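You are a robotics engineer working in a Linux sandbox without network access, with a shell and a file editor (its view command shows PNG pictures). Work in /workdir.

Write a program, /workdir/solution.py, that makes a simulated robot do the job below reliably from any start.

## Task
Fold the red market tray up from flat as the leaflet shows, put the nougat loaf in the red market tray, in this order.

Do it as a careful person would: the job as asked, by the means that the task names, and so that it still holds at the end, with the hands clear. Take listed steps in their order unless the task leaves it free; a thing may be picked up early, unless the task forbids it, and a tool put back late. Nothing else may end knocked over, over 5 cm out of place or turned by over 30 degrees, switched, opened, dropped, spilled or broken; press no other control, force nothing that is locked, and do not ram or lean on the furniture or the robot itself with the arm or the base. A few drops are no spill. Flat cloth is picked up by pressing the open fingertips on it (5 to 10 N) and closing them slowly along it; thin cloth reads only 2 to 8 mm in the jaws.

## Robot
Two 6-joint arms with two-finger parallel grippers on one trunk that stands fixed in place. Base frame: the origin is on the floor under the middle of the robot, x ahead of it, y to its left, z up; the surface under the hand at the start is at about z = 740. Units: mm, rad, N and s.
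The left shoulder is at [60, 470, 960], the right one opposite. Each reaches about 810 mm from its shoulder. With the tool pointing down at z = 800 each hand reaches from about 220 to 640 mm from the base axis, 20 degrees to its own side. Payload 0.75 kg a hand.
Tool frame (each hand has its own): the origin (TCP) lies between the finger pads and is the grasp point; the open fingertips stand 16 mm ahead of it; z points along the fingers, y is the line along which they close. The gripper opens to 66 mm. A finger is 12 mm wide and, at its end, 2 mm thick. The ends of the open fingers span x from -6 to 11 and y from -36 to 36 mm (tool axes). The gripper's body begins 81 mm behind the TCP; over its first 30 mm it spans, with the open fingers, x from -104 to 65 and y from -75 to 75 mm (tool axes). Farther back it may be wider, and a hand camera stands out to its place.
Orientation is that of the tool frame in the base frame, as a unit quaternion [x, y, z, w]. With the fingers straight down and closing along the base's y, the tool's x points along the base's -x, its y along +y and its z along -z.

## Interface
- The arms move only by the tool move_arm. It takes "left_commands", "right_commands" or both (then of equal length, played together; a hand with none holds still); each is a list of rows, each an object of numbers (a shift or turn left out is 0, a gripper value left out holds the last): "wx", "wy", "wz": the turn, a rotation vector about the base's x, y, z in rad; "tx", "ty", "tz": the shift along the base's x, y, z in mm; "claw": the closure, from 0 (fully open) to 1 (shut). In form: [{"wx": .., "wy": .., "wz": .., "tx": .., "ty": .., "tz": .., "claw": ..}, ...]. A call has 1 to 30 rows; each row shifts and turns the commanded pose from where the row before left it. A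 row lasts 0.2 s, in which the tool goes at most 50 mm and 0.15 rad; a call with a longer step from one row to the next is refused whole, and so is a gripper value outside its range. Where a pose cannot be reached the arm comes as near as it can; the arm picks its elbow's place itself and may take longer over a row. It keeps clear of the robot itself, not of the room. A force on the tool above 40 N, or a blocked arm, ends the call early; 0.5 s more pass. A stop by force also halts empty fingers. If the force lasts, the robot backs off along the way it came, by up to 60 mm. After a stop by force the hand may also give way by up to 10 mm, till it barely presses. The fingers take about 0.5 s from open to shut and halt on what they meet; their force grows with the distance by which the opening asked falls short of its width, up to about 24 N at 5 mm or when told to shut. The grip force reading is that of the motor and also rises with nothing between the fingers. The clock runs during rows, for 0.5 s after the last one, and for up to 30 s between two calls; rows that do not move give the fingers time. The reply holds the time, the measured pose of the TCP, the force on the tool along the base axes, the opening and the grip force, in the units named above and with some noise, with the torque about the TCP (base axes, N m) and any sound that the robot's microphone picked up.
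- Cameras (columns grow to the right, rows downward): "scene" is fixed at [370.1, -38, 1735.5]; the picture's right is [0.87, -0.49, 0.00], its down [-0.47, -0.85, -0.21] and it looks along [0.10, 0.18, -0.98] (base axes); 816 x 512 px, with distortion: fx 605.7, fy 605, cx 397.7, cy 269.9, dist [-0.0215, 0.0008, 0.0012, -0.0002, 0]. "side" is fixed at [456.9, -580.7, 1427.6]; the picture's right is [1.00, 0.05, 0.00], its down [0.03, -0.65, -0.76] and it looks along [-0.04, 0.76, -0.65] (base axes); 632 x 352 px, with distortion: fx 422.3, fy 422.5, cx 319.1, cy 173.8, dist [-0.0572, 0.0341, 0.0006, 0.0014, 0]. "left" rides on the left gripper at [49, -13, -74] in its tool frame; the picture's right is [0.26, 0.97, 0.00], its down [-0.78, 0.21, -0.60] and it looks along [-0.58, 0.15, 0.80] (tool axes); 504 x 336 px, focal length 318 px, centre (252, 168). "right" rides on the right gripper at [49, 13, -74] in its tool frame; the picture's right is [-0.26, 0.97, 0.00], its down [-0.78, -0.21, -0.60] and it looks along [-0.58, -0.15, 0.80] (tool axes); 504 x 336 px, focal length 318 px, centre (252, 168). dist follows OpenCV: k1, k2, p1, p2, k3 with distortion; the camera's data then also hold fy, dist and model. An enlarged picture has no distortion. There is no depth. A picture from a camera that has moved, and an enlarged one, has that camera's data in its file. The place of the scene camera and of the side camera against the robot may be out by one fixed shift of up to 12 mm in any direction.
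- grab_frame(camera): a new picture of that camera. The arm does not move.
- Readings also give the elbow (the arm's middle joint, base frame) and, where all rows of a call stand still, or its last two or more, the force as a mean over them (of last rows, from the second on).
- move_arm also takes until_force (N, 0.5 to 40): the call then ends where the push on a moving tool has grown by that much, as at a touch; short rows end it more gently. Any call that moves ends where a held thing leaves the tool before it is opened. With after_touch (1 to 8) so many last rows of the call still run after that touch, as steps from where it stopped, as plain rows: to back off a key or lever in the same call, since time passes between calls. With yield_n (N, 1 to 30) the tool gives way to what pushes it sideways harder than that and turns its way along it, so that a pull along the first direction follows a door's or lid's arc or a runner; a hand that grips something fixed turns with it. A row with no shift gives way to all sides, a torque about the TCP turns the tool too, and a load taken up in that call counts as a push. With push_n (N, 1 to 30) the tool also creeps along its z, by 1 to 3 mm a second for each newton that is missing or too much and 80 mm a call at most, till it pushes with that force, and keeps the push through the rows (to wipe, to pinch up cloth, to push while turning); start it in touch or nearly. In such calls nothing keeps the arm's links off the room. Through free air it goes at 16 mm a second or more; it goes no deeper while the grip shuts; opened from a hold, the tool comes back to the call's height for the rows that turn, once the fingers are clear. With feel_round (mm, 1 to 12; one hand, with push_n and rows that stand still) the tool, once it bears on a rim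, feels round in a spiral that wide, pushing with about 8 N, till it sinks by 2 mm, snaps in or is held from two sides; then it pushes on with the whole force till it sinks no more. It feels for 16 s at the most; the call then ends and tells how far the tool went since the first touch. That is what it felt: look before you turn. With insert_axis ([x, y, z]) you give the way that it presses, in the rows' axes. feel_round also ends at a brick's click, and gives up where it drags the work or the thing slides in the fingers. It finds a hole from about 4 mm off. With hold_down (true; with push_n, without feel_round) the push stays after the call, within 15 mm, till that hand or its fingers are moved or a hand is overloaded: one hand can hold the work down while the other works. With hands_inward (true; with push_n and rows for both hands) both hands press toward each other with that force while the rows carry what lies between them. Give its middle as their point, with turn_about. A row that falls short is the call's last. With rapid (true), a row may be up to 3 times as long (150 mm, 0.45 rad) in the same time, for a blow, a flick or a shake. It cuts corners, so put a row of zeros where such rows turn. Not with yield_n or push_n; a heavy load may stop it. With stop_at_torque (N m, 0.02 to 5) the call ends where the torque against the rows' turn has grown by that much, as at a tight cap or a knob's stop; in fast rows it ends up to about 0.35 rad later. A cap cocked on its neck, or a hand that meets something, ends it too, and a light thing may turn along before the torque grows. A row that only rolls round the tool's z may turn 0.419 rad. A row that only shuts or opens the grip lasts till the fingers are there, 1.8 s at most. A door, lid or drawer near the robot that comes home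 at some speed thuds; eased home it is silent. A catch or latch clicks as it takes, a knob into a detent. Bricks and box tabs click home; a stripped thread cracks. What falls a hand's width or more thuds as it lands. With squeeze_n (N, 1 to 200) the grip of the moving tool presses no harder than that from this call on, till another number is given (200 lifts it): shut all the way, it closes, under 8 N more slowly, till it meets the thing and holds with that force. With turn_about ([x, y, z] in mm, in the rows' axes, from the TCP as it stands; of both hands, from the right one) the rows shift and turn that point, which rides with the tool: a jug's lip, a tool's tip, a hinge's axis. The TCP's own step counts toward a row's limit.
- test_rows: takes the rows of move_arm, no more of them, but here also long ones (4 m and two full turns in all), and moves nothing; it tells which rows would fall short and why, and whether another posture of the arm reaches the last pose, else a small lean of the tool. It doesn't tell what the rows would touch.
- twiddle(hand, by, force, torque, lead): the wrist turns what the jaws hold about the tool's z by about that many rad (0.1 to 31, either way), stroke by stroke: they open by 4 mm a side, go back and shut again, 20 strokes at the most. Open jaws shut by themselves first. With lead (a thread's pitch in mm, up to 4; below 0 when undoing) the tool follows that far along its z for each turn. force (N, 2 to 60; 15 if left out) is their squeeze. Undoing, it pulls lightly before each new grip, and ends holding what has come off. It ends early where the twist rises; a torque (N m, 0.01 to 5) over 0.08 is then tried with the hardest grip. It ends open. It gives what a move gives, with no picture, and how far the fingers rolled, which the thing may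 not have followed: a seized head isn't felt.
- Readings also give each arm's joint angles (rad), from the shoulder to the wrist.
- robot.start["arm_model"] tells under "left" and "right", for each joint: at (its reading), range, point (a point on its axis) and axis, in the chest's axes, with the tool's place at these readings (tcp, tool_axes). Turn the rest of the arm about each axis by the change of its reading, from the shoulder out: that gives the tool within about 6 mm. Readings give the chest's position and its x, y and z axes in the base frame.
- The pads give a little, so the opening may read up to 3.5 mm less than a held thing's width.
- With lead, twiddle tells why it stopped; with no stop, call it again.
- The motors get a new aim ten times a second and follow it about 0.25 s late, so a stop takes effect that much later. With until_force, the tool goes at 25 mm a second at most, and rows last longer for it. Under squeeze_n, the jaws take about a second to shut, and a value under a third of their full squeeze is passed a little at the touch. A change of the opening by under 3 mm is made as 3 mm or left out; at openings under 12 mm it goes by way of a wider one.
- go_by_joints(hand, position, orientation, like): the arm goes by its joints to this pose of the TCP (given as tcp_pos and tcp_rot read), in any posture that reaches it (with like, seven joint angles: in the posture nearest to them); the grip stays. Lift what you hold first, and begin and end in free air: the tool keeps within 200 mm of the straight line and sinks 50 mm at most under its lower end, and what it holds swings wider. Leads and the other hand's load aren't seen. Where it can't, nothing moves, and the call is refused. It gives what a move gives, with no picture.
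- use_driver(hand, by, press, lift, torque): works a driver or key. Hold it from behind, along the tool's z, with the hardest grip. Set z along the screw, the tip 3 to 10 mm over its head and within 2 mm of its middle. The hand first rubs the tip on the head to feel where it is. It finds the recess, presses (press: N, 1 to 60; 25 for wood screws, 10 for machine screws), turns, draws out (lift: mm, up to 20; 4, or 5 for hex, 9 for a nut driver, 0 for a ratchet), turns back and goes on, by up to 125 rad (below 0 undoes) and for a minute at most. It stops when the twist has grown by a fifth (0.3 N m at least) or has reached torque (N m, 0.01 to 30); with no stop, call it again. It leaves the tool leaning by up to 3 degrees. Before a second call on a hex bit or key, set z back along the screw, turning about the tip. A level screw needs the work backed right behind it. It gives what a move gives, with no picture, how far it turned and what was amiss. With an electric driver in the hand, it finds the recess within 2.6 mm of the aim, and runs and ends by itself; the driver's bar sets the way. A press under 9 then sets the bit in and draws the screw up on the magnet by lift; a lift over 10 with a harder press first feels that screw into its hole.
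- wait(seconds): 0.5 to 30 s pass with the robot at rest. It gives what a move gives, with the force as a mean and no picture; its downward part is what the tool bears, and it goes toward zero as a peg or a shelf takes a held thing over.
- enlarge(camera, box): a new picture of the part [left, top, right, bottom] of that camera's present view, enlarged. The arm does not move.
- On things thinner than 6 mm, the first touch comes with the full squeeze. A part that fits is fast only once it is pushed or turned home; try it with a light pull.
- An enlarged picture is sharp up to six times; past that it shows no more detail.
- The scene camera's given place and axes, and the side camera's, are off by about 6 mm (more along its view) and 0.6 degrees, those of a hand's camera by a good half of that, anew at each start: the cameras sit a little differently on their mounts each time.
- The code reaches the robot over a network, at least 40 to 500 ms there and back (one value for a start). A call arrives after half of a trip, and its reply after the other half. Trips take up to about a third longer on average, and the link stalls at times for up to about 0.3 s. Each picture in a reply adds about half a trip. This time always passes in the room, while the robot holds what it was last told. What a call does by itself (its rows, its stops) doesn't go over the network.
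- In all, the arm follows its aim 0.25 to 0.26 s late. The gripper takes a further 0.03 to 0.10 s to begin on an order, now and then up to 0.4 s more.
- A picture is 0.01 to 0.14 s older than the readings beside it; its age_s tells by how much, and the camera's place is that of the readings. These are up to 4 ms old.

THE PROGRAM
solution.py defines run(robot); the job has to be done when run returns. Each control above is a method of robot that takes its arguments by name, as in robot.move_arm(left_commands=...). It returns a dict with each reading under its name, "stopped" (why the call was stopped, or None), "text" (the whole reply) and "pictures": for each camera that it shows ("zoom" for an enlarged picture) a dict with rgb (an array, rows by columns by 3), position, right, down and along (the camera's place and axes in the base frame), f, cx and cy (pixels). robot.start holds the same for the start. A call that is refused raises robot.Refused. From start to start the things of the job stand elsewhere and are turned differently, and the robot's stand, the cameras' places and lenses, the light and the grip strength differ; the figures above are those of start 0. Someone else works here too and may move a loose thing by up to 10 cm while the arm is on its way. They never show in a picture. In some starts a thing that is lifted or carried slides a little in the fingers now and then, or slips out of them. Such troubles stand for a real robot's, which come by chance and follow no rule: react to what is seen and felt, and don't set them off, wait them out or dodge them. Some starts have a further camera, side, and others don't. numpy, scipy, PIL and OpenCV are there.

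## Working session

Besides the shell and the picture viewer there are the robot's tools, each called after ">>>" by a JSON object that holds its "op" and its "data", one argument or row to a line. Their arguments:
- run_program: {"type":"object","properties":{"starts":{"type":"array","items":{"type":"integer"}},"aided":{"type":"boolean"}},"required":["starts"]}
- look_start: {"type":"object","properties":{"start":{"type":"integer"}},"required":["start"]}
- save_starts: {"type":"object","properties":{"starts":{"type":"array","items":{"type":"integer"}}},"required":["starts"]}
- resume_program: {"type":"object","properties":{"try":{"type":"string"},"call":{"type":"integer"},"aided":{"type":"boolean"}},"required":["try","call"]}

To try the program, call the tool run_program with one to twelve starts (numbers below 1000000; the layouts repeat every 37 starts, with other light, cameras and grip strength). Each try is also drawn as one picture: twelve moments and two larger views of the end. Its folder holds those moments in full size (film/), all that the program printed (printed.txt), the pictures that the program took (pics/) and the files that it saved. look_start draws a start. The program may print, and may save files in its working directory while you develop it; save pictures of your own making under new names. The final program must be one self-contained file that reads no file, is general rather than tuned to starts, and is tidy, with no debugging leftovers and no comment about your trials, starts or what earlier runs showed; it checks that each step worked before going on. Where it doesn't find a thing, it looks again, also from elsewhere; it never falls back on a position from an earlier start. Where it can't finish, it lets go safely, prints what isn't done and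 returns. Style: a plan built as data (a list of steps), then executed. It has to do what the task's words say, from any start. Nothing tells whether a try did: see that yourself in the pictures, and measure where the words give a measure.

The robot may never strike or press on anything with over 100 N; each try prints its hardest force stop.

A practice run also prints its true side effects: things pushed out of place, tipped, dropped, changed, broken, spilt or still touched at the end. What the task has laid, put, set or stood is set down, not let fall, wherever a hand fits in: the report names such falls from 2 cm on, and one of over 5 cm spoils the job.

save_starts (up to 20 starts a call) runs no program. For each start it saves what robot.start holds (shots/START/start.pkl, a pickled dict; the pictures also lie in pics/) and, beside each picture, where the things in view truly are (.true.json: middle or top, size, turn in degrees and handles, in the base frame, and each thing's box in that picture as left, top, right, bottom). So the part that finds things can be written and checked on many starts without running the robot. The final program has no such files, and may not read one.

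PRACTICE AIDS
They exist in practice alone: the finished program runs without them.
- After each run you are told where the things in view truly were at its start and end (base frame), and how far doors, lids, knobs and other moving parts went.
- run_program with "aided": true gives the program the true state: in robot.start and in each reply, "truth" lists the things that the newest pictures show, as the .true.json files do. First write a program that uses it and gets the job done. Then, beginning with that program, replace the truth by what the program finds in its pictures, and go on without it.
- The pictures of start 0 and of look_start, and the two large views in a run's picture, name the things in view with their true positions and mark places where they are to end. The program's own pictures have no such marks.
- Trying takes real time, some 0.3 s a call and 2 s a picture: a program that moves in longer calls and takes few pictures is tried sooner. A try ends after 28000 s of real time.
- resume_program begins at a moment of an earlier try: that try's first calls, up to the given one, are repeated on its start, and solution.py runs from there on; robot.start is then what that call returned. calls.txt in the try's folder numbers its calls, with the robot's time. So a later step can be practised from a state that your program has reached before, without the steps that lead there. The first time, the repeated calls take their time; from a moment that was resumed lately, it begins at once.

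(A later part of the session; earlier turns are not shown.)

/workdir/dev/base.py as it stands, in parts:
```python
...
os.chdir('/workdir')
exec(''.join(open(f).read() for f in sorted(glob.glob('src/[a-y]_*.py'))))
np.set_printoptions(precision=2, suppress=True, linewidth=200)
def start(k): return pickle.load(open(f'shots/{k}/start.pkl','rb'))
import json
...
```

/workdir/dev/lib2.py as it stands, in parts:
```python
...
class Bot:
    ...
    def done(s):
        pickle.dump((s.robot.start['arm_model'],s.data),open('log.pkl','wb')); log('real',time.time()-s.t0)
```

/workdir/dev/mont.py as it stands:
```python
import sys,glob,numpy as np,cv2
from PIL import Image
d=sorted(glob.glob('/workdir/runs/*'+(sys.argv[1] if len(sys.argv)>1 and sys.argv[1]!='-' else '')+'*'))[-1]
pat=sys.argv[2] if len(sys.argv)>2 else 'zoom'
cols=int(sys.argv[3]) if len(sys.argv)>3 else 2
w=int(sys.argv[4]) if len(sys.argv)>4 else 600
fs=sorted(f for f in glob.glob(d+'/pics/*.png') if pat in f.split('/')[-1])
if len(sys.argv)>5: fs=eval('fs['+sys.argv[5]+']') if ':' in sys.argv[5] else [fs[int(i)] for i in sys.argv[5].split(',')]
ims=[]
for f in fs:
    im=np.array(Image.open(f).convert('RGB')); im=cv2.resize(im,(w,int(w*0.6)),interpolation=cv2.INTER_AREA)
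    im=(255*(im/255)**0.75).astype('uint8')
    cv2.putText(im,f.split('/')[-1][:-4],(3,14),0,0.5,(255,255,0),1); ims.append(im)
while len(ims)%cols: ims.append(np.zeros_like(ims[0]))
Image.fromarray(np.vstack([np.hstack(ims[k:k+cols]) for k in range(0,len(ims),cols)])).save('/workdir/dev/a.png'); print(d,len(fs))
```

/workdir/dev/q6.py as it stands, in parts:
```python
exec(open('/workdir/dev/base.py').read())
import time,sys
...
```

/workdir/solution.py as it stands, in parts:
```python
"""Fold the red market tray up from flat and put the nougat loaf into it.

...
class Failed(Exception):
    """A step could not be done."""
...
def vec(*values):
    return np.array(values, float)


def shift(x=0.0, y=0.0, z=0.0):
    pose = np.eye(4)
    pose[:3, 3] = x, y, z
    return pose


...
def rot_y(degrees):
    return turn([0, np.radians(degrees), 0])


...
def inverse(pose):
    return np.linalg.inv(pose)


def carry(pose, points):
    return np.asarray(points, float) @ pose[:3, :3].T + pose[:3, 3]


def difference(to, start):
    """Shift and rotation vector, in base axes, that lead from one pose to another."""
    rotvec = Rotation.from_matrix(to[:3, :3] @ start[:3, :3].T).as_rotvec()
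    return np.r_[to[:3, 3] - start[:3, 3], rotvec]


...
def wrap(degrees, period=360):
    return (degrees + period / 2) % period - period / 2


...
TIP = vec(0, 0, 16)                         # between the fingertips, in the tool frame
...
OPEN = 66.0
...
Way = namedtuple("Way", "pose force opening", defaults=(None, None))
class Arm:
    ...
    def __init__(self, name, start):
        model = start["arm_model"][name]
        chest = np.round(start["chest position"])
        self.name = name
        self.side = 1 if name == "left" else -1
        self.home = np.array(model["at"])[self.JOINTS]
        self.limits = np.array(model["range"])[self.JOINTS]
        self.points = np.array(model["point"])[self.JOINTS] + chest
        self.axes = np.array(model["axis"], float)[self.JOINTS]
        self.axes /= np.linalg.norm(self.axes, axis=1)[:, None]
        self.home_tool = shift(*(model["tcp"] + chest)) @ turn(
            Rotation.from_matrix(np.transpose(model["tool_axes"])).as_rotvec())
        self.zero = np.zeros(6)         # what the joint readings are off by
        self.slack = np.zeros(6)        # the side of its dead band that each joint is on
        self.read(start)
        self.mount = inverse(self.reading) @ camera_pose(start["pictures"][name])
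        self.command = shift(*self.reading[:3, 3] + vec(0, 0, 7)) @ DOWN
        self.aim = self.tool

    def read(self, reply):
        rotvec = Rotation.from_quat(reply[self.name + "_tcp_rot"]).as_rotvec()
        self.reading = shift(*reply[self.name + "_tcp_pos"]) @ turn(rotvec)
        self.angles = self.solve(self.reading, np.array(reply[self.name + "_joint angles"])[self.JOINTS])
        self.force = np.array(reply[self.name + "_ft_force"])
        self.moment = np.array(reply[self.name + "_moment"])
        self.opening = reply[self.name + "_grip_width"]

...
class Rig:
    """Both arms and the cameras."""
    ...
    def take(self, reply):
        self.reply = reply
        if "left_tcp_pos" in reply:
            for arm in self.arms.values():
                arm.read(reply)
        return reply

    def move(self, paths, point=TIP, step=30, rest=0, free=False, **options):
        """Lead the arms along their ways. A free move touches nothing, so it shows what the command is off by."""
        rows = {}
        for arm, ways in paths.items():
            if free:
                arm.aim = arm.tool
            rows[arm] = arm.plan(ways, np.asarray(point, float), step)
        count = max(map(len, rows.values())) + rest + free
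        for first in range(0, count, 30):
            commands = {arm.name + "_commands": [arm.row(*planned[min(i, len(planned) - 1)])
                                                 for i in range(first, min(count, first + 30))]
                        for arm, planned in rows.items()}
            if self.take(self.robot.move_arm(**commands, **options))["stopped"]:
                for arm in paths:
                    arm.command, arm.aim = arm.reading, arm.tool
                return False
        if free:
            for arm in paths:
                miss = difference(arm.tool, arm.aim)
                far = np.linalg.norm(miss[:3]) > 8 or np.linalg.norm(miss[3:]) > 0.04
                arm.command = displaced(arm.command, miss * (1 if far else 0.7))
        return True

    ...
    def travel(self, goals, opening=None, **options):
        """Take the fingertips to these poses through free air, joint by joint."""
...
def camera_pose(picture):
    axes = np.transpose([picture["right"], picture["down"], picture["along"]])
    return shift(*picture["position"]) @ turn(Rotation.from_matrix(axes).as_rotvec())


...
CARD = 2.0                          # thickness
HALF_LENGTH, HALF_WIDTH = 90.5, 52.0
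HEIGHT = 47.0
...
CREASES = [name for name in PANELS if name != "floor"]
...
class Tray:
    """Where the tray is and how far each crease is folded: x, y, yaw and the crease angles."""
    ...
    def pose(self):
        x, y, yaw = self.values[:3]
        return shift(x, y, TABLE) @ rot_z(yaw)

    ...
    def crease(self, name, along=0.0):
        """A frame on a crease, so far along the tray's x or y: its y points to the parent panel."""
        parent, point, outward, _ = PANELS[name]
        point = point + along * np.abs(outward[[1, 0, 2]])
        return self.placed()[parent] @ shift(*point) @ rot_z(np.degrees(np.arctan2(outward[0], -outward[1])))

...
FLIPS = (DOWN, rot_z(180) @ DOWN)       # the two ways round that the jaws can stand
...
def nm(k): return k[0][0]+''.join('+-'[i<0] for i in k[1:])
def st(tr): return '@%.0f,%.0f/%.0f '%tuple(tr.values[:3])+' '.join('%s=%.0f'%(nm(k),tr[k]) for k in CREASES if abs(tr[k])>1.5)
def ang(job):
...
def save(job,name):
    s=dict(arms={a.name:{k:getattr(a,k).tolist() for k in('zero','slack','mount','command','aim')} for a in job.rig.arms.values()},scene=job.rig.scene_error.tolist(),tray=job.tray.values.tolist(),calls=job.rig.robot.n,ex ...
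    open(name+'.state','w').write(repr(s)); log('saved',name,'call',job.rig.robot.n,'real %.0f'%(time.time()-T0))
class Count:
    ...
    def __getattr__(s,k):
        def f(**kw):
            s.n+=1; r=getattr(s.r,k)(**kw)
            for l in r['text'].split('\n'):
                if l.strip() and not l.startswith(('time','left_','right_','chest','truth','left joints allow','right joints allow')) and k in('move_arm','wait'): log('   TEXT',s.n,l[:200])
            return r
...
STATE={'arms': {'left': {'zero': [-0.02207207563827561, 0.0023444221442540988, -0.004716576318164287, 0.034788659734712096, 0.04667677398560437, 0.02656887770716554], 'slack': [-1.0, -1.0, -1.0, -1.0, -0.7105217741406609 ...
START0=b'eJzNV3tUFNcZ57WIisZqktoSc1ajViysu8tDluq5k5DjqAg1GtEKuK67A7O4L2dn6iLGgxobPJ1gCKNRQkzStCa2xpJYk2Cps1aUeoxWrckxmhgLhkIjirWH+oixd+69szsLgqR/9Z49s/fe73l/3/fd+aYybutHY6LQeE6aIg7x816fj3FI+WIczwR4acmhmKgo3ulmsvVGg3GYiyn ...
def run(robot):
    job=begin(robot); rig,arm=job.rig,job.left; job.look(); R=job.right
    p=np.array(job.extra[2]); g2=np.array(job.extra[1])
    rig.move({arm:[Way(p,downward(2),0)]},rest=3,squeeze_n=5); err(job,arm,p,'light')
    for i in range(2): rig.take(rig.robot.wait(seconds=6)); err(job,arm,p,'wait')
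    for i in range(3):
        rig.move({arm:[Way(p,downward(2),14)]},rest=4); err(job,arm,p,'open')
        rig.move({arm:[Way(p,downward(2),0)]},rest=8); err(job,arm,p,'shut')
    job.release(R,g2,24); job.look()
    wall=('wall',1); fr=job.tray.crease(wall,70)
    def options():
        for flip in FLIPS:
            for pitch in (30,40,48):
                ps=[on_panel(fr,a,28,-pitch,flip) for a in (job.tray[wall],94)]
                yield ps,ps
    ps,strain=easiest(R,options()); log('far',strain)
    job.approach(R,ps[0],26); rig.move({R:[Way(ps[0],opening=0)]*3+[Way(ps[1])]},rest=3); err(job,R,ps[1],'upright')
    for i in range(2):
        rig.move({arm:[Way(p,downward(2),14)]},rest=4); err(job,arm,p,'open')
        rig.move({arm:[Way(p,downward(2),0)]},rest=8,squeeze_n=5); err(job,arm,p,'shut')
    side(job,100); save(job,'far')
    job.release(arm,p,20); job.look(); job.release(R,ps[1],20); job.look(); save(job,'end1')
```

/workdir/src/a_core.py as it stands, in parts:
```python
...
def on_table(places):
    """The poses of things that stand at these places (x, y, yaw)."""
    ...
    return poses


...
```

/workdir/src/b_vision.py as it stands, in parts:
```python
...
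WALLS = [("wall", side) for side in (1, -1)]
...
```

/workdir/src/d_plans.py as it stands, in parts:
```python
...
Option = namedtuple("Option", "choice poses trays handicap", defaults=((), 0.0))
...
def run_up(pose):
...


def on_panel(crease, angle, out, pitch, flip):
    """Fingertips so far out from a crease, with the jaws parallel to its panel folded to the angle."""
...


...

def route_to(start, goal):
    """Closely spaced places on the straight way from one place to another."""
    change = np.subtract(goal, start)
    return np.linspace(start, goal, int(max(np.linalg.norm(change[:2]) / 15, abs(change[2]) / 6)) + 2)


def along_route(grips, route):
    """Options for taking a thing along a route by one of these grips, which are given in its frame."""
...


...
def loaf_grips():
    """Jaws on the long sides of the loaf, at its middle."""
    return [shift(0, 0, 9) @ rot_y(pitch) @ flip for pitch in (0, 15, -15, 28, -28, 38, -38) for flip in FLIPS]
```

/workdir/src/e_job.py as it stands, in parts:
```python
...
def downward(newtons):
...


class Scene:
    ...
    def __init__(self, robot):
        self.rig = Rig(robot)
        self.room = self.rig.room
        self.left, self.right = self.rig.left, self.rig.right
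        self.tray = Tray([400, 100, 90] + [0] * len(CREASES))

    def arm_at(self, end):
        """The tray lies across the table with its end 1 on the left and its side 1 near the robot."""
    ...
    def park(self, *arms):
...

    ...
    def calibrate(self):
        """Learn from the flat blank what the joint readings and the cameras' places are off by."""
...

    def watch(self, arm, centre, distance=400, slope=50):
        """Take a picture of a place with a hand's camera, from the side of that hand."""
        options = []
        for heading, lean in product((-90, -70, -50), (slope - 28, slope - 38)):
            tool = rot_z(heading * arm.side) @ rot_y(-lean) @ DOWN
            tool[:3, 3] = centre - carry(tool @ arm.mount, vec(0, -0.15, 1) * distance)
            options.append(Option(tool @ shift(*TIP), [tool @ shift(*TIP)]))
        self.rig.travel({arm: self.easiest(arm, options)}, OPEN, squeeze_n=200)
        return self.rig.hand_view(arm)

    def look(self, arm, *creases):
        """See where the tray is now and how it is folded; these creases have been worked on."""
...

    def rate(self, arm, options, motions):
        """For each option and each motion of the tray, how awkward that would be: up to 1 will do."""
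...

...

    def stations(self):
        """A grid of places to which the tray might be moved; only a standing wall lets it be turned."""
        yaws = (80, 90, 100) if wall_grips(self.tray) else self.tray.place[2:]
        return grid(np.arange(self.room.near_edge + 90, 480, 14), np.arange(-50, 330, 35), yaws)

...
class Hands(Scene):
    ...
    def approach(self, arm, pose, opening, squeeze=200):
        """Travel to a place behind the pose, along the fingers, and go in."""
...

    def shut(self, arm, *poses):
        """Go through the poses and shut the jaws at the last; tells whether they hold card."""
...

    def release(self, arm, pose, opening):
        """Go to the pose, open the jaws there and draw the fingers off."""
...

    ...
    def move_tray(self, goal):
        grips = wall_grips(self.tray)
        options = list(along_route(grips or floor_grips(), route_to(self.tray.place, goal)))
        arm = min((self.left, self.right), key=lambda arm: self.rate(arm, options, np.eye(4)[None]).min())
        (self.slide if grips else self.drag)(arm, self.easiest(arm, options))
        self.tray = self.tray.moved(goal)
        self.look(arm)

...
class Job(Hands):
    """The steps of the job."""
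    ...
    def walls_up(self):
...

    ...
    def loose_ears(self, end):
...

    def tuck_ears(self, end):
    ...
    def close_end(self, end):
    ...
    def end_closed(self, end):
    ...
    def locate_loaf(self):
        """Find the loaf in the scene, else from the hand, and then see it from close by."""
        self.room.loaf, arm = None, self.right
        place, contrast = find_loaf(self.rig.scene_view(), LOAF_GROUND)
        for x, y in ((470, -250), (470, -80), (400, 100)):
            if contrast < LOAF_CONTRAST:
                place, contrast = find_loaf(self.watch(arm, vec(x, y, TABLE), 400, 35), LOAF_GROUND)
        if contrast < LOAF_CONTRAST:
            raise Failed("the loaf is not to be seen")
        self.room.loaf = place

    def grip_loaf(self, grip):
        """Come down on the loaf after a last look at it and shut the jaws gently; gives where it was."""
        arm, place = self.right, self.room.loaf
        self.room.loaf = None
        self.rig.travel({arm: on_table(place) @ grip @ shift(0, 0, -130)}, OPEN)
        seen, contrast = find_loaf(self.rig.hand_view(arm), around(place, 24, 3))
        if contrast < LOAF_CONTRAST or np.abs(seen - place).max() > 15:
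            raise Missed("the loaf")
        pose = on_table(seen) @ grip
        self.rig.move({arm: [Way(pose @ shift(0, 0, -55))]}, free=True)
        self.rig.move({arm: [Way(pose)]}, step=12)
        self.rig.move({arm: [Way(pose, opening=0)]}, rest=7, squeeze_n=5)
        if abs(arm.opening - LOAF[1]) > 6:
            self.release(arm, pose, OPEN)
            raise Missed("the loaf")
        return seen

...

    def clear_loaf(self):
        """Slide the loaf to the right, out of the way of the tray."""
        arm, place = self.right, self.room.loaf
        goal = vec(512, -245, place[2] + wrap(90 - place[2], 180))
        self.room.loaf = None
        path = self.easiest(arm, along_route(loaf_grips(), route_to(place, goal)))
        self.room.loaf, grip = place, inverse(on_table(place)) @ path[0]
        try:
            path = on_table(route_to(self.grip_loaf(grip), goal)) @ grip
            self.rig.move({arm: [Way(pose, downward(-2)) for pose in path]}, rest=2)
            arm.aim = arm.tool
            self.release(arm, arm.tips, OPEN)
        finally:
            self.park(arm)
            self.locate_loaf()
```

```bash
cd /workdir && python3 - <<'E'
s=open('src/e_job.py').read()
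s=s.replace('''        arm, place = self.right, self.room.loaf
        self.room.loaf = None
        self.rig.travel(''','''        arm, place = self.right, self.room.loaf
        self.rig.travel(''')
old=s[s.index("    def clear_loaf("):]
s=s.replace(old,'''    def clear_loaf(self):
        """Slide the loaf to the right, out of the way of the tray."""
        arm, place = self.right, self.room.loaf
        goal = vec(512, -245, place[2] + wrap(90 - place[2], 180))
        grip = inverse(on_table(place)) @ self.easiest(arm, along_route(loaf_grips(), route_to(place, goal)))[0]
        try:
            path = on_table(route_to(self.grip_loaf(grip), goal)) @ grip
            self.rig.move({arm: [Way(pose, downward(-2)) for pose in path]}, rest=2)
            arm.aim = arm.tool
            self.release(arm, arm.tips, OPEN)
        finally:
            self.park(arm)
            self.locate_loaf()

    def square_walls(self):
        """Set the long walls upright; the ears in the closed ends hold them there."""
        for wall in WALLS:
            if self.tray[wall] < 86:
                options = list(square_options(self.tray, wall))
                arm = self.handier(options)
                grip, upright = self.easiest(arm, options)
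                self.approach(arm, grip, 26)
                self.shut(arm, grip)
                self.rig.move({arm: [Way(upright)]}, rest=6)
                self.release(arm, upright, 20)
                self.tray[wall] = 89
                self.look(arm, wall)

    def loaf_is_in(self):
        corners = carry(inverse(self.tray.pose) @ on_table(self.room.loaf), LOAF_CORNERS)
        return np.all(np.abs(corners[:, :2]) < (HALF_LENGTH - 3, HALF_WIDTH))

    def put_loaf(self):
        """Lift the loaf just over the walls and set it down on the tray's floor."""
        arm, weight, over = self.right, downward(-3.2), shift(0, 0, HEIGHT + 14)
        self.park(self.left, arm)
        self.locate_loaf()
        place = self.room.loaf
        place[2] += wrap(self.tray.place[2] - place[2], 360) - wrap(self.tray.place[2] - place[2], 180)
        grip = inverse(on_table(place)) @ self.easiest(arm, along_route(loaf_grips(), route_to(place, self.tray.place)))[0]
        try:
            place = self.grip_loaf(grip)
            self.rig.move({arm: [Way(over @ on_table(place) @ grip, weight)]}, step=15)
            self.rig.move({arm: [Way(over @ pose, weight) for pose in on_table(route_to(place, self.tray.place)) @ grip]},
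                          free=True)
            goal = shift(0, 0, CARD) @ self.tray.pose @ grip
            self.rig.move({arm: [Way(shift(0, 0, 25) @ goal, weight)]}, step=12, free=True)
            self.rig.move({arm: [Way(goal, weight), Way(goal, downward(2))]}, step=6, rest=2)
            arm.aim = arm.tool
            self.rig.move({arm: [Way(arm.tips), Way(arm.tips, opening=62), Way(arm.tips), Way(over @ arm.tips)]}, step=15)
        finally:
            self.park(arm)
            self.locate_loaf()
''')
s=s.replace('''        arm = min((self.left, self.right), key=lambda arm: self.rate(arm, options, np.eye(4)[None]).min())
''','''        arm = self.handier(options)
''').replace('''    def stations(self):''','''    def handier(self, options):
        return min((self.left, self.right), key=lambda arm: self.rate(arm, options, np.eye(4)[None]).min())

    def stations(self):''')
s=s.replace('''    def watch(self, arm''','''    def get_ready(self):
        self.park(self.left, self.right)
        self.survey()
        self.calibrate()
        self.survey()
        if self.room.loaf is None:
            self.locate_loaf()

    def watch(self, arm''')
s=s.replace("        self.tray = Tray([400, 100, 90] + [0] * len(CREASES))\n","        self.tray = Tray([400, 100, 90] + [0] * len(CREASES))\n        self.misfit = np.inf\n")
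s=s.replace("        self.room.loaf, arm = None, self.right\n","        arm = self.right\n")
open('src/e_job.py','w').write(s)
s=open('src/d_plans.py').read()
s=s.replace('''def route_to(''','''def square_options(tray, wall):
    """Grip a long wall of the closed tray and set it upright."""
    for flip, pitch in product(FLIPS, (0, 25, -25)):
        poses = [on_panel(tray.crease(wall), angle, 22, pitch, flip) for angle in (tray[wall], 93)]
        yield Option(poses, [run_up(poses[0]), *poses])


def route_to(''').replace("shift(0, 0, 9) @ rot_y(pitch)","shift(0, 0, 13) @ rot_y(pitch)")
open('src/d_plans.py','w').write(s)
E
cat > src/f_plan.py <<'E'


# ---------------------------------------------------------------- the plan

Step = namedtuple("Step", "name do done tries")

PLAN = [
    Step("find the blank and the loaf", Job.get_ready, lambda job: job.misfit < 3, 3),
    Step("move the loaf out of the way", Job.clear_loaf, Job.loaf_aside, 4),
    Step("raise the first long wall", Job.raise_wall, lambda job: job.walls_up() >= 1, 10),
    Step("raise the second long wall", Job.raise_wall, lambda job: job.walls_up() == 2, 10),
    Step("turn in the right ears", lambda job: job.tuck_ears(-1), lambda job: not job.loose_ears(-1), 3),
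    Step("turn in the left ears", lambda job: job.tuck_ears(1), lambda job: not job.loose_ears(1), 3),
    Step("close the left end", lambda job: job.close_end(1), lambda job: job.end_closed(1), 4),
    Step("close the right end", lambda job: job.close_end(-1), lambda job: job.end_closed(-1), 4),
    Step("set the long walls upright", Job.square_walls, lambda job: min(job.tray[wall] for wall in WALLS) > 85, 2),
    Step("put the loaf in the tray", Job.put_loaf, Job.loaf_is_in, 4),
]


def carry_out(job, step):
    for _ in range(step.tries):
        if step.done(job):
            return
        try:
            step.do(job)
        except Missed as missed:
            print(f"{step.name}: missed {missed}")
    if not step.done(job):
        raise Failed("it did not work")
E
cat > dev/dbg.py <<'E'
import time,pickle,inspect,traceback
np.set_printoptions(precision=1, suppress=True, linewidth=200)
LOG=open('log.txt','w'); T0=time.time(); CHEAT=False
def log(*a): print(*a,file=LOG,flush=True)
def truth(job): return {t['name'].replace('red market tray','').strip():t for t in job.rig.reply.get('truth',[])}
def true_tray(job):
    T=truth(job)
    if '' not in T: return None
    t=T['']; y=job.tray.values[2]; y=y+wrap(t['yaw']-y,180); tr=Tray([*t['centre'][:2],y]+[0]*12); fl=1 if abs(wrap(y-t['yaw']))<90 else -1
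    for k in CREASES: tr[k]=np.nan
    for n,x in T.items():
        if 'now' not in x: continue
        e=fl*(1 if 'right' in n else -1); s=fl*(-1 if 'front' in n else 1)
        k=('ear',e,s) if 'ear' in n else ('outer',e) if 'outer' in n else ('top',e) if 'top' in n else ('inner',e) if 'inner' in n else ('wall',s)
        tr[k]=x['now']
    return tr
def nm(k): return k[0][0]+''.join('+-'[i<0] for i in k[1:])
def st(tr): return '@%.0f,%.0f/%.0f '%tuple(tr.values[:3])+' '.join('%s=%.0f'%(nm(k),tr[k]) for k in CREASES if abs(tr[k])>1.5)
def change(job):
    tr=true_tray(job)
    if tr is None: return ''
    old=getattr(job,'_old',Tray([0]*15)); out=[]
    if np.abs(tr.place-old.place).max()>1.5: out.append('@%.0f,%.0f/%.0f'%tuple(tr.place)); old.values[:3]=tr.place
    for k in CREASES:
        if abs(tr[k]-old[k])>1.5: out.append('%s=%.0f'%(nm(k),tr[k])); old[k]=tr[k]
    job._old=old; tl=truth(job)['']['tilt']
    return ' '.join(out)+(' tilt%d'%tl if tl else '')
def side(job,rad=130,cam='side'):
    if cam not in job.rig.robot.start['pictures']: return
    c=job.rig.robot.start['pictures'][cam]; x,y,z=carry(inverse(camera_pose(c)),job.tray.pose[:3,3]+[0,0,30]); H,W=c['rgb'].shape[:2]; hh=min(rad*c['f']/z,H/2); hw=hh*W/H
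    u=np.clip(c['cx']+c['f']*x/z,hw,W-hw); v=np.clip(c['cy']+c['f']*y/z,hh,H-hh); job.rig.take(job.rig.robot.enlarge(camera=cam,box=[int(u-hw),int(v-hh),int(u+hw),int(v+hh)]))
def save(job,name):
    L=lambda v:None if v is None else np.asarray(v).tolist()
    s=dict(arms={a.name:{k:getattr(a,k).tolist() for k in('zero','slack','mount','command','aim')} for a in job.rig.arms.values()},scene=job.rig.scene_error.tolist(),tray=job.tray.values.tolist(),calls=job.rig.robot.n,
           room={k:L(v) for k,v in vars(job.room).items()},job={k:v for k,v in vars(job).items() if k in KEEP})
    open(name+'.state','w').write(repr(s)); log('## saved',name,'call',job.rig.robot.n,'real %.0f'%(time.time()-T0),'sim %.0f'%job.rig.robot.t)
KEEP=('misfit','closed')
class Count:
    def __init__(s,r,n=0,start=None): s.r=r; s.n=n; s.t=0; s.start=start or r.start; s.Refused=r.Refused
    def __getattr__(s,k):
        def f(**kw):
            s.n+=1; r=getattr(s.r,k)(**kw); s.t=r.get('time',s.t)
            for l in r['text'].split('\n'):
                if l.strip() and not l.startswith(('time','left_','right_','chest','truth','left joints allow','right joints allow')) and k in('move_arm','wait'): log('   TEXT',s.n,l[:150])
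            return r
        return f
_move=Rig.move
def _logged(s,paths,*a,**k):
    ok=_move(s,paths,*a,**k); job=s.job
    names=[f.function for f in inspect.stack(0)[1:5] if f.function not in('<lambda>','carry_out','run')]
    I=inverse(job.tray.pose); out=''
    for arm in paths:
        e=difference(I@arm.tips,I@arm.aim@shift(*TIP))
        out+=' %s e%s r%s F%s w%.1f'%(arm.name[0],e[:3].round().astype(int).tolist(),np.degrees(e[3:]).round().astype(int).tolist(),(I[:3,:3]@arm.force).round().astype(int).tolist(),arm.opening)
    log('  ',s.robot.n,'<'.join(names[:2]),out.replace(', ',','),'|',change(job))
    return ok
Rig.move=_logged
_read=read_tray
def read_tray(views,expected,creases):
    job=JOB; tr=_read(views,expected,creases); t=true_tray(job)
    pickle.dump(dict(views=[(v.rgb.astype('u1'),v.pose,v.focal,v.centre) for v in views],expected=expected.values,creases=creases,truth=None if t is None else t.values),open('look%03d.pkl'%job.rig.robot.n,'wb'))
    log('LOOK',job.rig.robot.n,st(tr))
    if t is not None:
        d=Tray(np.nan_to_num(tr.values-t.values)); log('   off',d.place,' '.join('%s%+.0f'%(nm(k),d[k]) for k in CREASES if abs(d[k])>3))
        if CHEAT: tr=Tray(np.where(np.isnan(t.values),tr.values,t.values))
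    return tr
class Dev(Job):
    def easiest(s,arm,options):
        o=list(options); r=s.rate(arm,o,np.eye(4)[None])[:,0]; i=np.maximum(r,.75).argmin(); who=inspect.stack(0)[1].function
        if who!='watch' or r[i]>1: log(' *',who,arm.name,'option',i,'strain %.2f'%(r[i]-o[i].handicap))
        return o[i].choice
    def move_tray(s,goal): log(' * to',goal); super().move_tray(goal)
    def survey(s):
        super().survey(); t=true_tray(s); log('SURVEY',st(s.tray),t and s.tray.place-t.place,vars(s.room),'misfit',s.misfit); s.loafoff()
    def loafoff(s):
        t=truth(s).get('nougat loaf')
        if t and s.room.loaf is not None: d=s.room.loaf-[*t['centre'][:2],t['yaw']]; d[2]=wrap(d[2],180); log('LOAF',s.room.loaf,'off',d,'z',t['centre'][2],'tilt',t['tilt'])
    def locate_loaf(s): super().locate_loaf(); s.loafoff()
    def grip_loaf(s,grip): r=super().grip_loaf(grip); log('SEEN',r); s.loafoff(); return r
def begin(robot):
    global JOB
    if STATE is None: job=Dev(Count(robot))
    else:
        import base64,zlib
        s0=pickle.loads(zlib.decompress(base64.b64decode(START0)))
        for c in s0['pictures'].values(): c['rgb']=np.zeros(c['rgb'],'u1')
        job=Dev(Count(robot,STATE['calls'],s0))
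        for a in job.rig.arms.values():
            for k,v in STATE['arms'][a.name].items(): setattr(a,k,np.array(v))
        for k,v in STATE['room'].items(): setattr(job.room,k,np.array(v) if isinstance(v,list) else v)
        vars(job).update(STATE['job'])
        job.rig.scene_error=np.array(STATE['scene']); job.tray=Tray(STATE['tray']); job.rig.take(robot.start)
    job.rig.job=JOB=job
    return job
def play(job,first=0,last=99):
    for i,step in list(enumerate(PLAN))[first:last+1]:
        log('#### STEP',i,step.name)
        try: carry_out(job,step)
        except Exception: log(traceback.format_exc()[-900:]); save(job,'fail'); print('FAILED',step.name); return
        save(job,'s%d'%i)
    print('finished',st(job.tray))
E
cat > dev/mk.py <<'E'
"""mk.py 'code of run' [RUN STATE]"""
import sys,glob,pickle,zlib,base64,re,os,numpy as np
open('/workdir/solution.py','w').write('def run(robot): pass\n')
os.chdir('/workdir'); src=''.join(open(f).read() for f in sorted(glob.glob('src/[a-y]_*.py')))+open('dev/dbg.py').read(); st='STATE=None\n'
if len(sys.argv)>2:
    d=sorted(glob.glob('runs/'+sys.argv[2]+'*/'+sys.argv[3]+'.state'))[-1]; k=int(re.search(r'start(\d+)',d).group(1)); s0=pickle.load(open(f'shots/{k}/start.pkl','rb'))
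    for c in s0['pictures'].values(): c['rgb']=c['rgb'].shape
    s=open(d).read(); st='inf=np.inf\nSTATE='+s+'\nSTART0='+repr(base64.b64encode(zlib.compress(pickle.dumps(s0))))+'\n'; print(d,eval(s,dict(inf=0))['calls'])
a=sys.argv[1]
body=open('dev/'+a+'.py').read() if os.path.exists('dev/'+a+'.py') else 'def run(robot):\n    global CHEAT\n    job=begin(robot); '+a+'\n'
out=src+st+body; compile(out,'s','exec'); open('solution.py','w').write(out)
E
cat > dev/C <<'E'
#!/bin/bash
# C RUN [pattern]: log without free travel lines
cd /workdir; d=$(ls -d runs/${1}*/ | tail -1); echo $d; grep -vE '^   [0-9]+ (travel|approach<[a-z_]+ )[^|]*\| *$' $d/log.txt | grep -E "${2:-.}" | cut -c1-${3:-170}
E
python3 dev/mk.py 'CHEAT=True; play(job)'
```

```text
(no output)
```

>>> {"op": "run_program", "data": {
  "starts": [0],
  "aided": true
}}

```text
start 0: the program ran to its end; ended at 143 s after 43 calls; force stops 0; side effects: none; picture: runs/051_start0/film.png
truly, at the start (base frame, mm): red market tray middle [428.0, 219.0, 741.0], turned 83.0 degrees; nougat loaf middle [447.0, -132.0, 757.0], turned -13.0 degrees; red market tray inside top [424.0, 219.0, 742.0], turned 83.0 degrees; red market tray left inner wall middle [408.0, 54.0, 741.0], turned to -0.0 degrees (shut 90.0, open 0.0); red market tray left wall top middle [411.0, 80.0, 741.0], turned to -0.0 degrees (shut 90.0, open 0.0); red market tray right back ear middle [368.0, 338.0, 741.0], turned to 0.0 degrees (shut 90.0, open 0.0); red market tray back wall middle [353.0, 228.0, 741.0], turned to -0.0 degrees (shut 90.0, open 0.0); red market tray left outer wall middle [414.0, 105.0, 741.0], turned to 0.0 degrees (shut 90.0, open 0.0); red market tray left back ear middle [341.0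, 118.0, 741.0], turned to 0.0 degrees (shut 90.0, open 0.0); red market tray right outer wall middle [442.0, 332.0, 741.0], turned to 0.0 degrees (shut 90.0, open 0.0); red market tray right wall top middle [445.0, 358.0, 741.0], turned to -0.0 degrees (shut 90.0, open 0.0); red market tray right inner wall middle [448.0, 383.0, 741.0], turned to -0.0 degrees (shut 90.0, open 0.0); red market tray left front ear middle [488.0, 100.0, 741.0], turned to -0.0 degrees (shut 90.0, open 0.0); red market tray right front ear middle [515.0, 320.0, 741.0], turned to 0.0 degrees (shut 90.0, open 0.0); red market tray front wall middle [503.0, 210.0, 741.0], turned to -0.0 degrees (shut 90.0, open 0.0)
truly, at the end (base frame, mm): red market tray middle [428.0, 219.0, 741.0], turned 83.0 degrees; nougat loaf middle [447.0, -132.0, 757.0], turned -13.0 degrees; red market tray inside top [424.0, 219.0, 742.0], turned 83.0 degrees; red market tray right back ear middle [368.0, 338.0, 741.0], turned to 0.0 degrees (shut 90.0, open 0.0); red market tray right inner wall middle [448.0, 383.0, 741.0], turned to -0.0 degrees (shut 90.0, open 0.0); red market tray right wall top middle [445.0, 358.0, 741.0], turned to -0.0 degrees (shut 90.0, open 0.0); red market tray right outer wall middle [442.0, 332.0, 741.0], turned to 0.0 degrees (shut 90.0, open 0.0); red market tray back wall middle [353.0, 228.0, 741.0], turned to -0.0 degrees (shut 90.0, open 0.0); red market tray right front ear middle [515.0, 320.0, 741.0], turned to 0.0 degrees (shut 90.0, open 0.0); red market tray front wall middle [503.0, 210.0, 741.0], turned to -0.0 degrees (shut 90.0, open 0.0); red market tray left back ear middle [341.0, 118.0, 741.0], turned to 0.0 degrees (shut 90.0, open 0.0); red market tray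 left outer wall middle [414.0, 105.0, 741.0], turned to 0.0 degrees (shut 90.0, open 0.0); red market tray left wall top middle [411.0, 80.0, 741.0], turned to -0.0 degrees (shut 90.0, open 0.0); red market tray left front ear middle [488.0, 100.0, 741.0], turned to -0.0 degrees (shut 90.0, open 0.0); red market tray left inner wall middle [408.0, 54.0, 741.0], turned to -0.0 degrees (shut 90.0, open 0.0)
truly, parts that move: red market tray left inner wall turns from 90 (shut) to 0 (open) degrees: -0 at the start, -0 to -0 on the way, -0 at the end; red market tray left wall top turns from 90 (shut) to 0 (open) degrees: -0 at the start, -0 to -0 on the way, -0 at the end; red market tray right back ear turns from 90 (shut) to 0 (open) degrees: 0 at the start, 0 to 0 on the way, 0 at the end; red market tray back wall turns from 90 (shut) to 0 (open) degrees: -0 at the start, -0 to -0 on the way, -0 at the end; red market tray left outer wall turns from 90 (shut) to 0 (open) degrees: 0 at the start, 0 to 0 on the way, 0 at the end; red market tray left back ear turns from 90 (shut) to 0 (open) degrees: 0 at the start, 0 to 0 on the way, 0 at the end; red market tray right outer wall turns from 90 (shut) to 0 (open) degrees: 0 at the start, 0 to 0 on the way, 0 at the end; red market tray right wall top turns from 90 (shut) to 0 (open) degrees: -0 at the start, -0 to -0 on the way, -0 at the end
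move the loaf out of the way: missed the loaf
move the loaf out of the way: missed the loaf
move the loaf out of the way: missed the loaf
move the loaf out of the way: missed the loaf
FAILED move the loaf out of the way
```

```bash
cd /workdir && dev/C 051; ls runs/051*/pics | tail -12
```

```text
runs/051_start0/
#### STEP 0 find the blank and the loaf
   1 travel<park  l e[-1,-1,-1] r[0,0,0] F[0,-3,0] w66.0 r e[1,-1,5] r[0,0,0] F[1,-4,1] w66.0 | @428,219/83
SURVEY @441,223/83  [13.2  3.8 -0.3] {'near_edge': 268.0, 'leaflet': array([714., 198.,  20.]), 'loaf': array([ 457.5, -129. ,  166.5])} misfit inf
LOAF [ 457.5 -129.   166.5] off [10.5  3.  -0.5] z 757.0 tilt 0
SURVEY @431,221/83  [3.5 1.6 0.4] {'near_edge': 260.0, 'leaflet': array([704., 199.,  20.]), 'loaf': array([ 451.5, -130.5,  167. ])} misfit 0.5161483639813685
LOAF [ 451.5 -130.5  167. ] off [4.5 1.5 0. ] z 757.0 tilt 0
## saved s0 call 19 real 48 sim 53
#### STEP 1 move the loaf out of the way
 * clear_loaf right option 0 strain 0.48
LOAF [ 451.5 -130.5  167. ] off [4.5 1.5 0. ] z 757.0 tilt 0
 * clear_loaf right option 0 strain 0.48
LOAF [ 451.5 -130.5  167. ] off [4.5 1.5 0. ] z 757.0 tilt 0
 * clear_loaf right option 0 strain 0.48
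LOAF [ 451.5 -130.5  167. ] off [4.5 1.5 0. ] z 757.0 tilt 0
 * clear_loaf right option 0 strain 0.48
LOAF [ 451.5 -130.5  167. ] off [4.5 1.5 0. ] z 757.0 tilt 0
Traceback (most recent call last):
  File "solution.py", line 1523, in play
    try: carry_out(job,step)
         ~~~~~~~~~^^^^^^^^^^
  File "solution.py", line 1425, in carry_out
    raise Failed("it did not work")
<run_path>.Failed: it did not work
## saved fail call 43 real 106 sim 142
038_right.json
038_right.png
042_zoom.json
042_zoom.png
046_right.json
046_right.png
050_zoom.json
050_zoom.png
054_right.json
054_right.png
058_zoom.json
058_zoom.png
```

```bash
cd /workdir && wc -l src/* solution.py; python3 dev/mont.py 051 '*right.png' 4 400
```

```text
   358 src/a_core.py
   282 src/b_vision.py
   112 src/c_room.py
   181 src/d_plans.py
   462 src/e_job.py
    30 src/f_plan.py
  1530 solution.py
  2955 totalTraceback (most recent call last):
  File "/workdir/dev/mont.py", line 15, in <module>
    Image.fromarray(np.vstack([np.hstack(ims[k:k+cols]) for k in range(0,len(ims),cols)])).save('/workdir/dev/a.png'); print(d,len(fs))
                    ~~~~~~~~~^^^^^^^^^^^^^^^^^^^^^^^^^^^^^^^^^^^^^^^^^^^^^^^^^^^^^^^^^^^^
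    return _nx.concatenate(arrs, 0, dtype=dtype, casting=casting)
           ~~~~~~~~~~~~~~~^^^^^^^^^^^^^^^^^^^^^^^^^^^^^^^^^^^^^^^
ValueError: need at least one array to concatenate
```

```bash
cd /workdir && cat > dev/mont.py <<'E'
"""mont.py RUN SUBSTRING COLS WIDTH [slice] -> dev/a.png"""
import sys,glob,numpy as np,cv2
from PIL import Image
d=sorted(glob.glob('/workdir/runs/'+(sys.argv[1] if sys.argv[1]!='-' else '')+'*/'))[-1]
fs=[f for f in sorted(glob.glob(d+'pics/*.png')) if any(s in f.split('/')[-1] for s in sys.argv[2].split(','))]
if len(sys.argv)>5: fs=eval('fs['+sys.argv[5]+']')
cols,W=int(sys.argv[3]),int(sys.argv[4]); H=W*2//3; ims=[]
for f in fs:
    im=Image.open(f).convert('RGB'); k=min(W/im.width,H/im.height); c=Image.new('RGB',(W,H)); c.paste(im.resize((int(im.width*k),int(im.height*k)),Image.LANCZOS)); a=np.array(c)
    cv2.putText(a,f.split('/')[-1][:-4],(2,14),0,.5,(255,255,0),1); ims.append(a)
while len(ims)%cols: ims.append(ims[0]*0)
Image.fromarray(np.vstack([np.hstack(ims[k:k+cols]) for k in range(0,len(ims),cols)])).save('/workdir/dev/a.png'); print(d,len(fs))
E
python3 dev/mont.py 051 right 4 400 1:9
```

```text
/workdir/runs/051_start0/ 4
```

```bash
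cd /workdir && ls runs/051*/pics/*.png | xargs -n1 basename | tr '\n' ' '; python3 dev/mont.py 051 right,left 4 400
```

```text
000_left.png 000_right.png 000_scene.png 000_side.png 003_zoom.png 006_left.png 008_left.png 011_left.png 013_left.png 016_left.png 019_left.png 025_zoom.png 026_zoom.png 030_right.png 034_zoom.png 038_right.png 042_zoom.png 046_right.png 050_zoom.png 054_right.png 058_zoom.png /workdir/runs/051_start0/ 12
```

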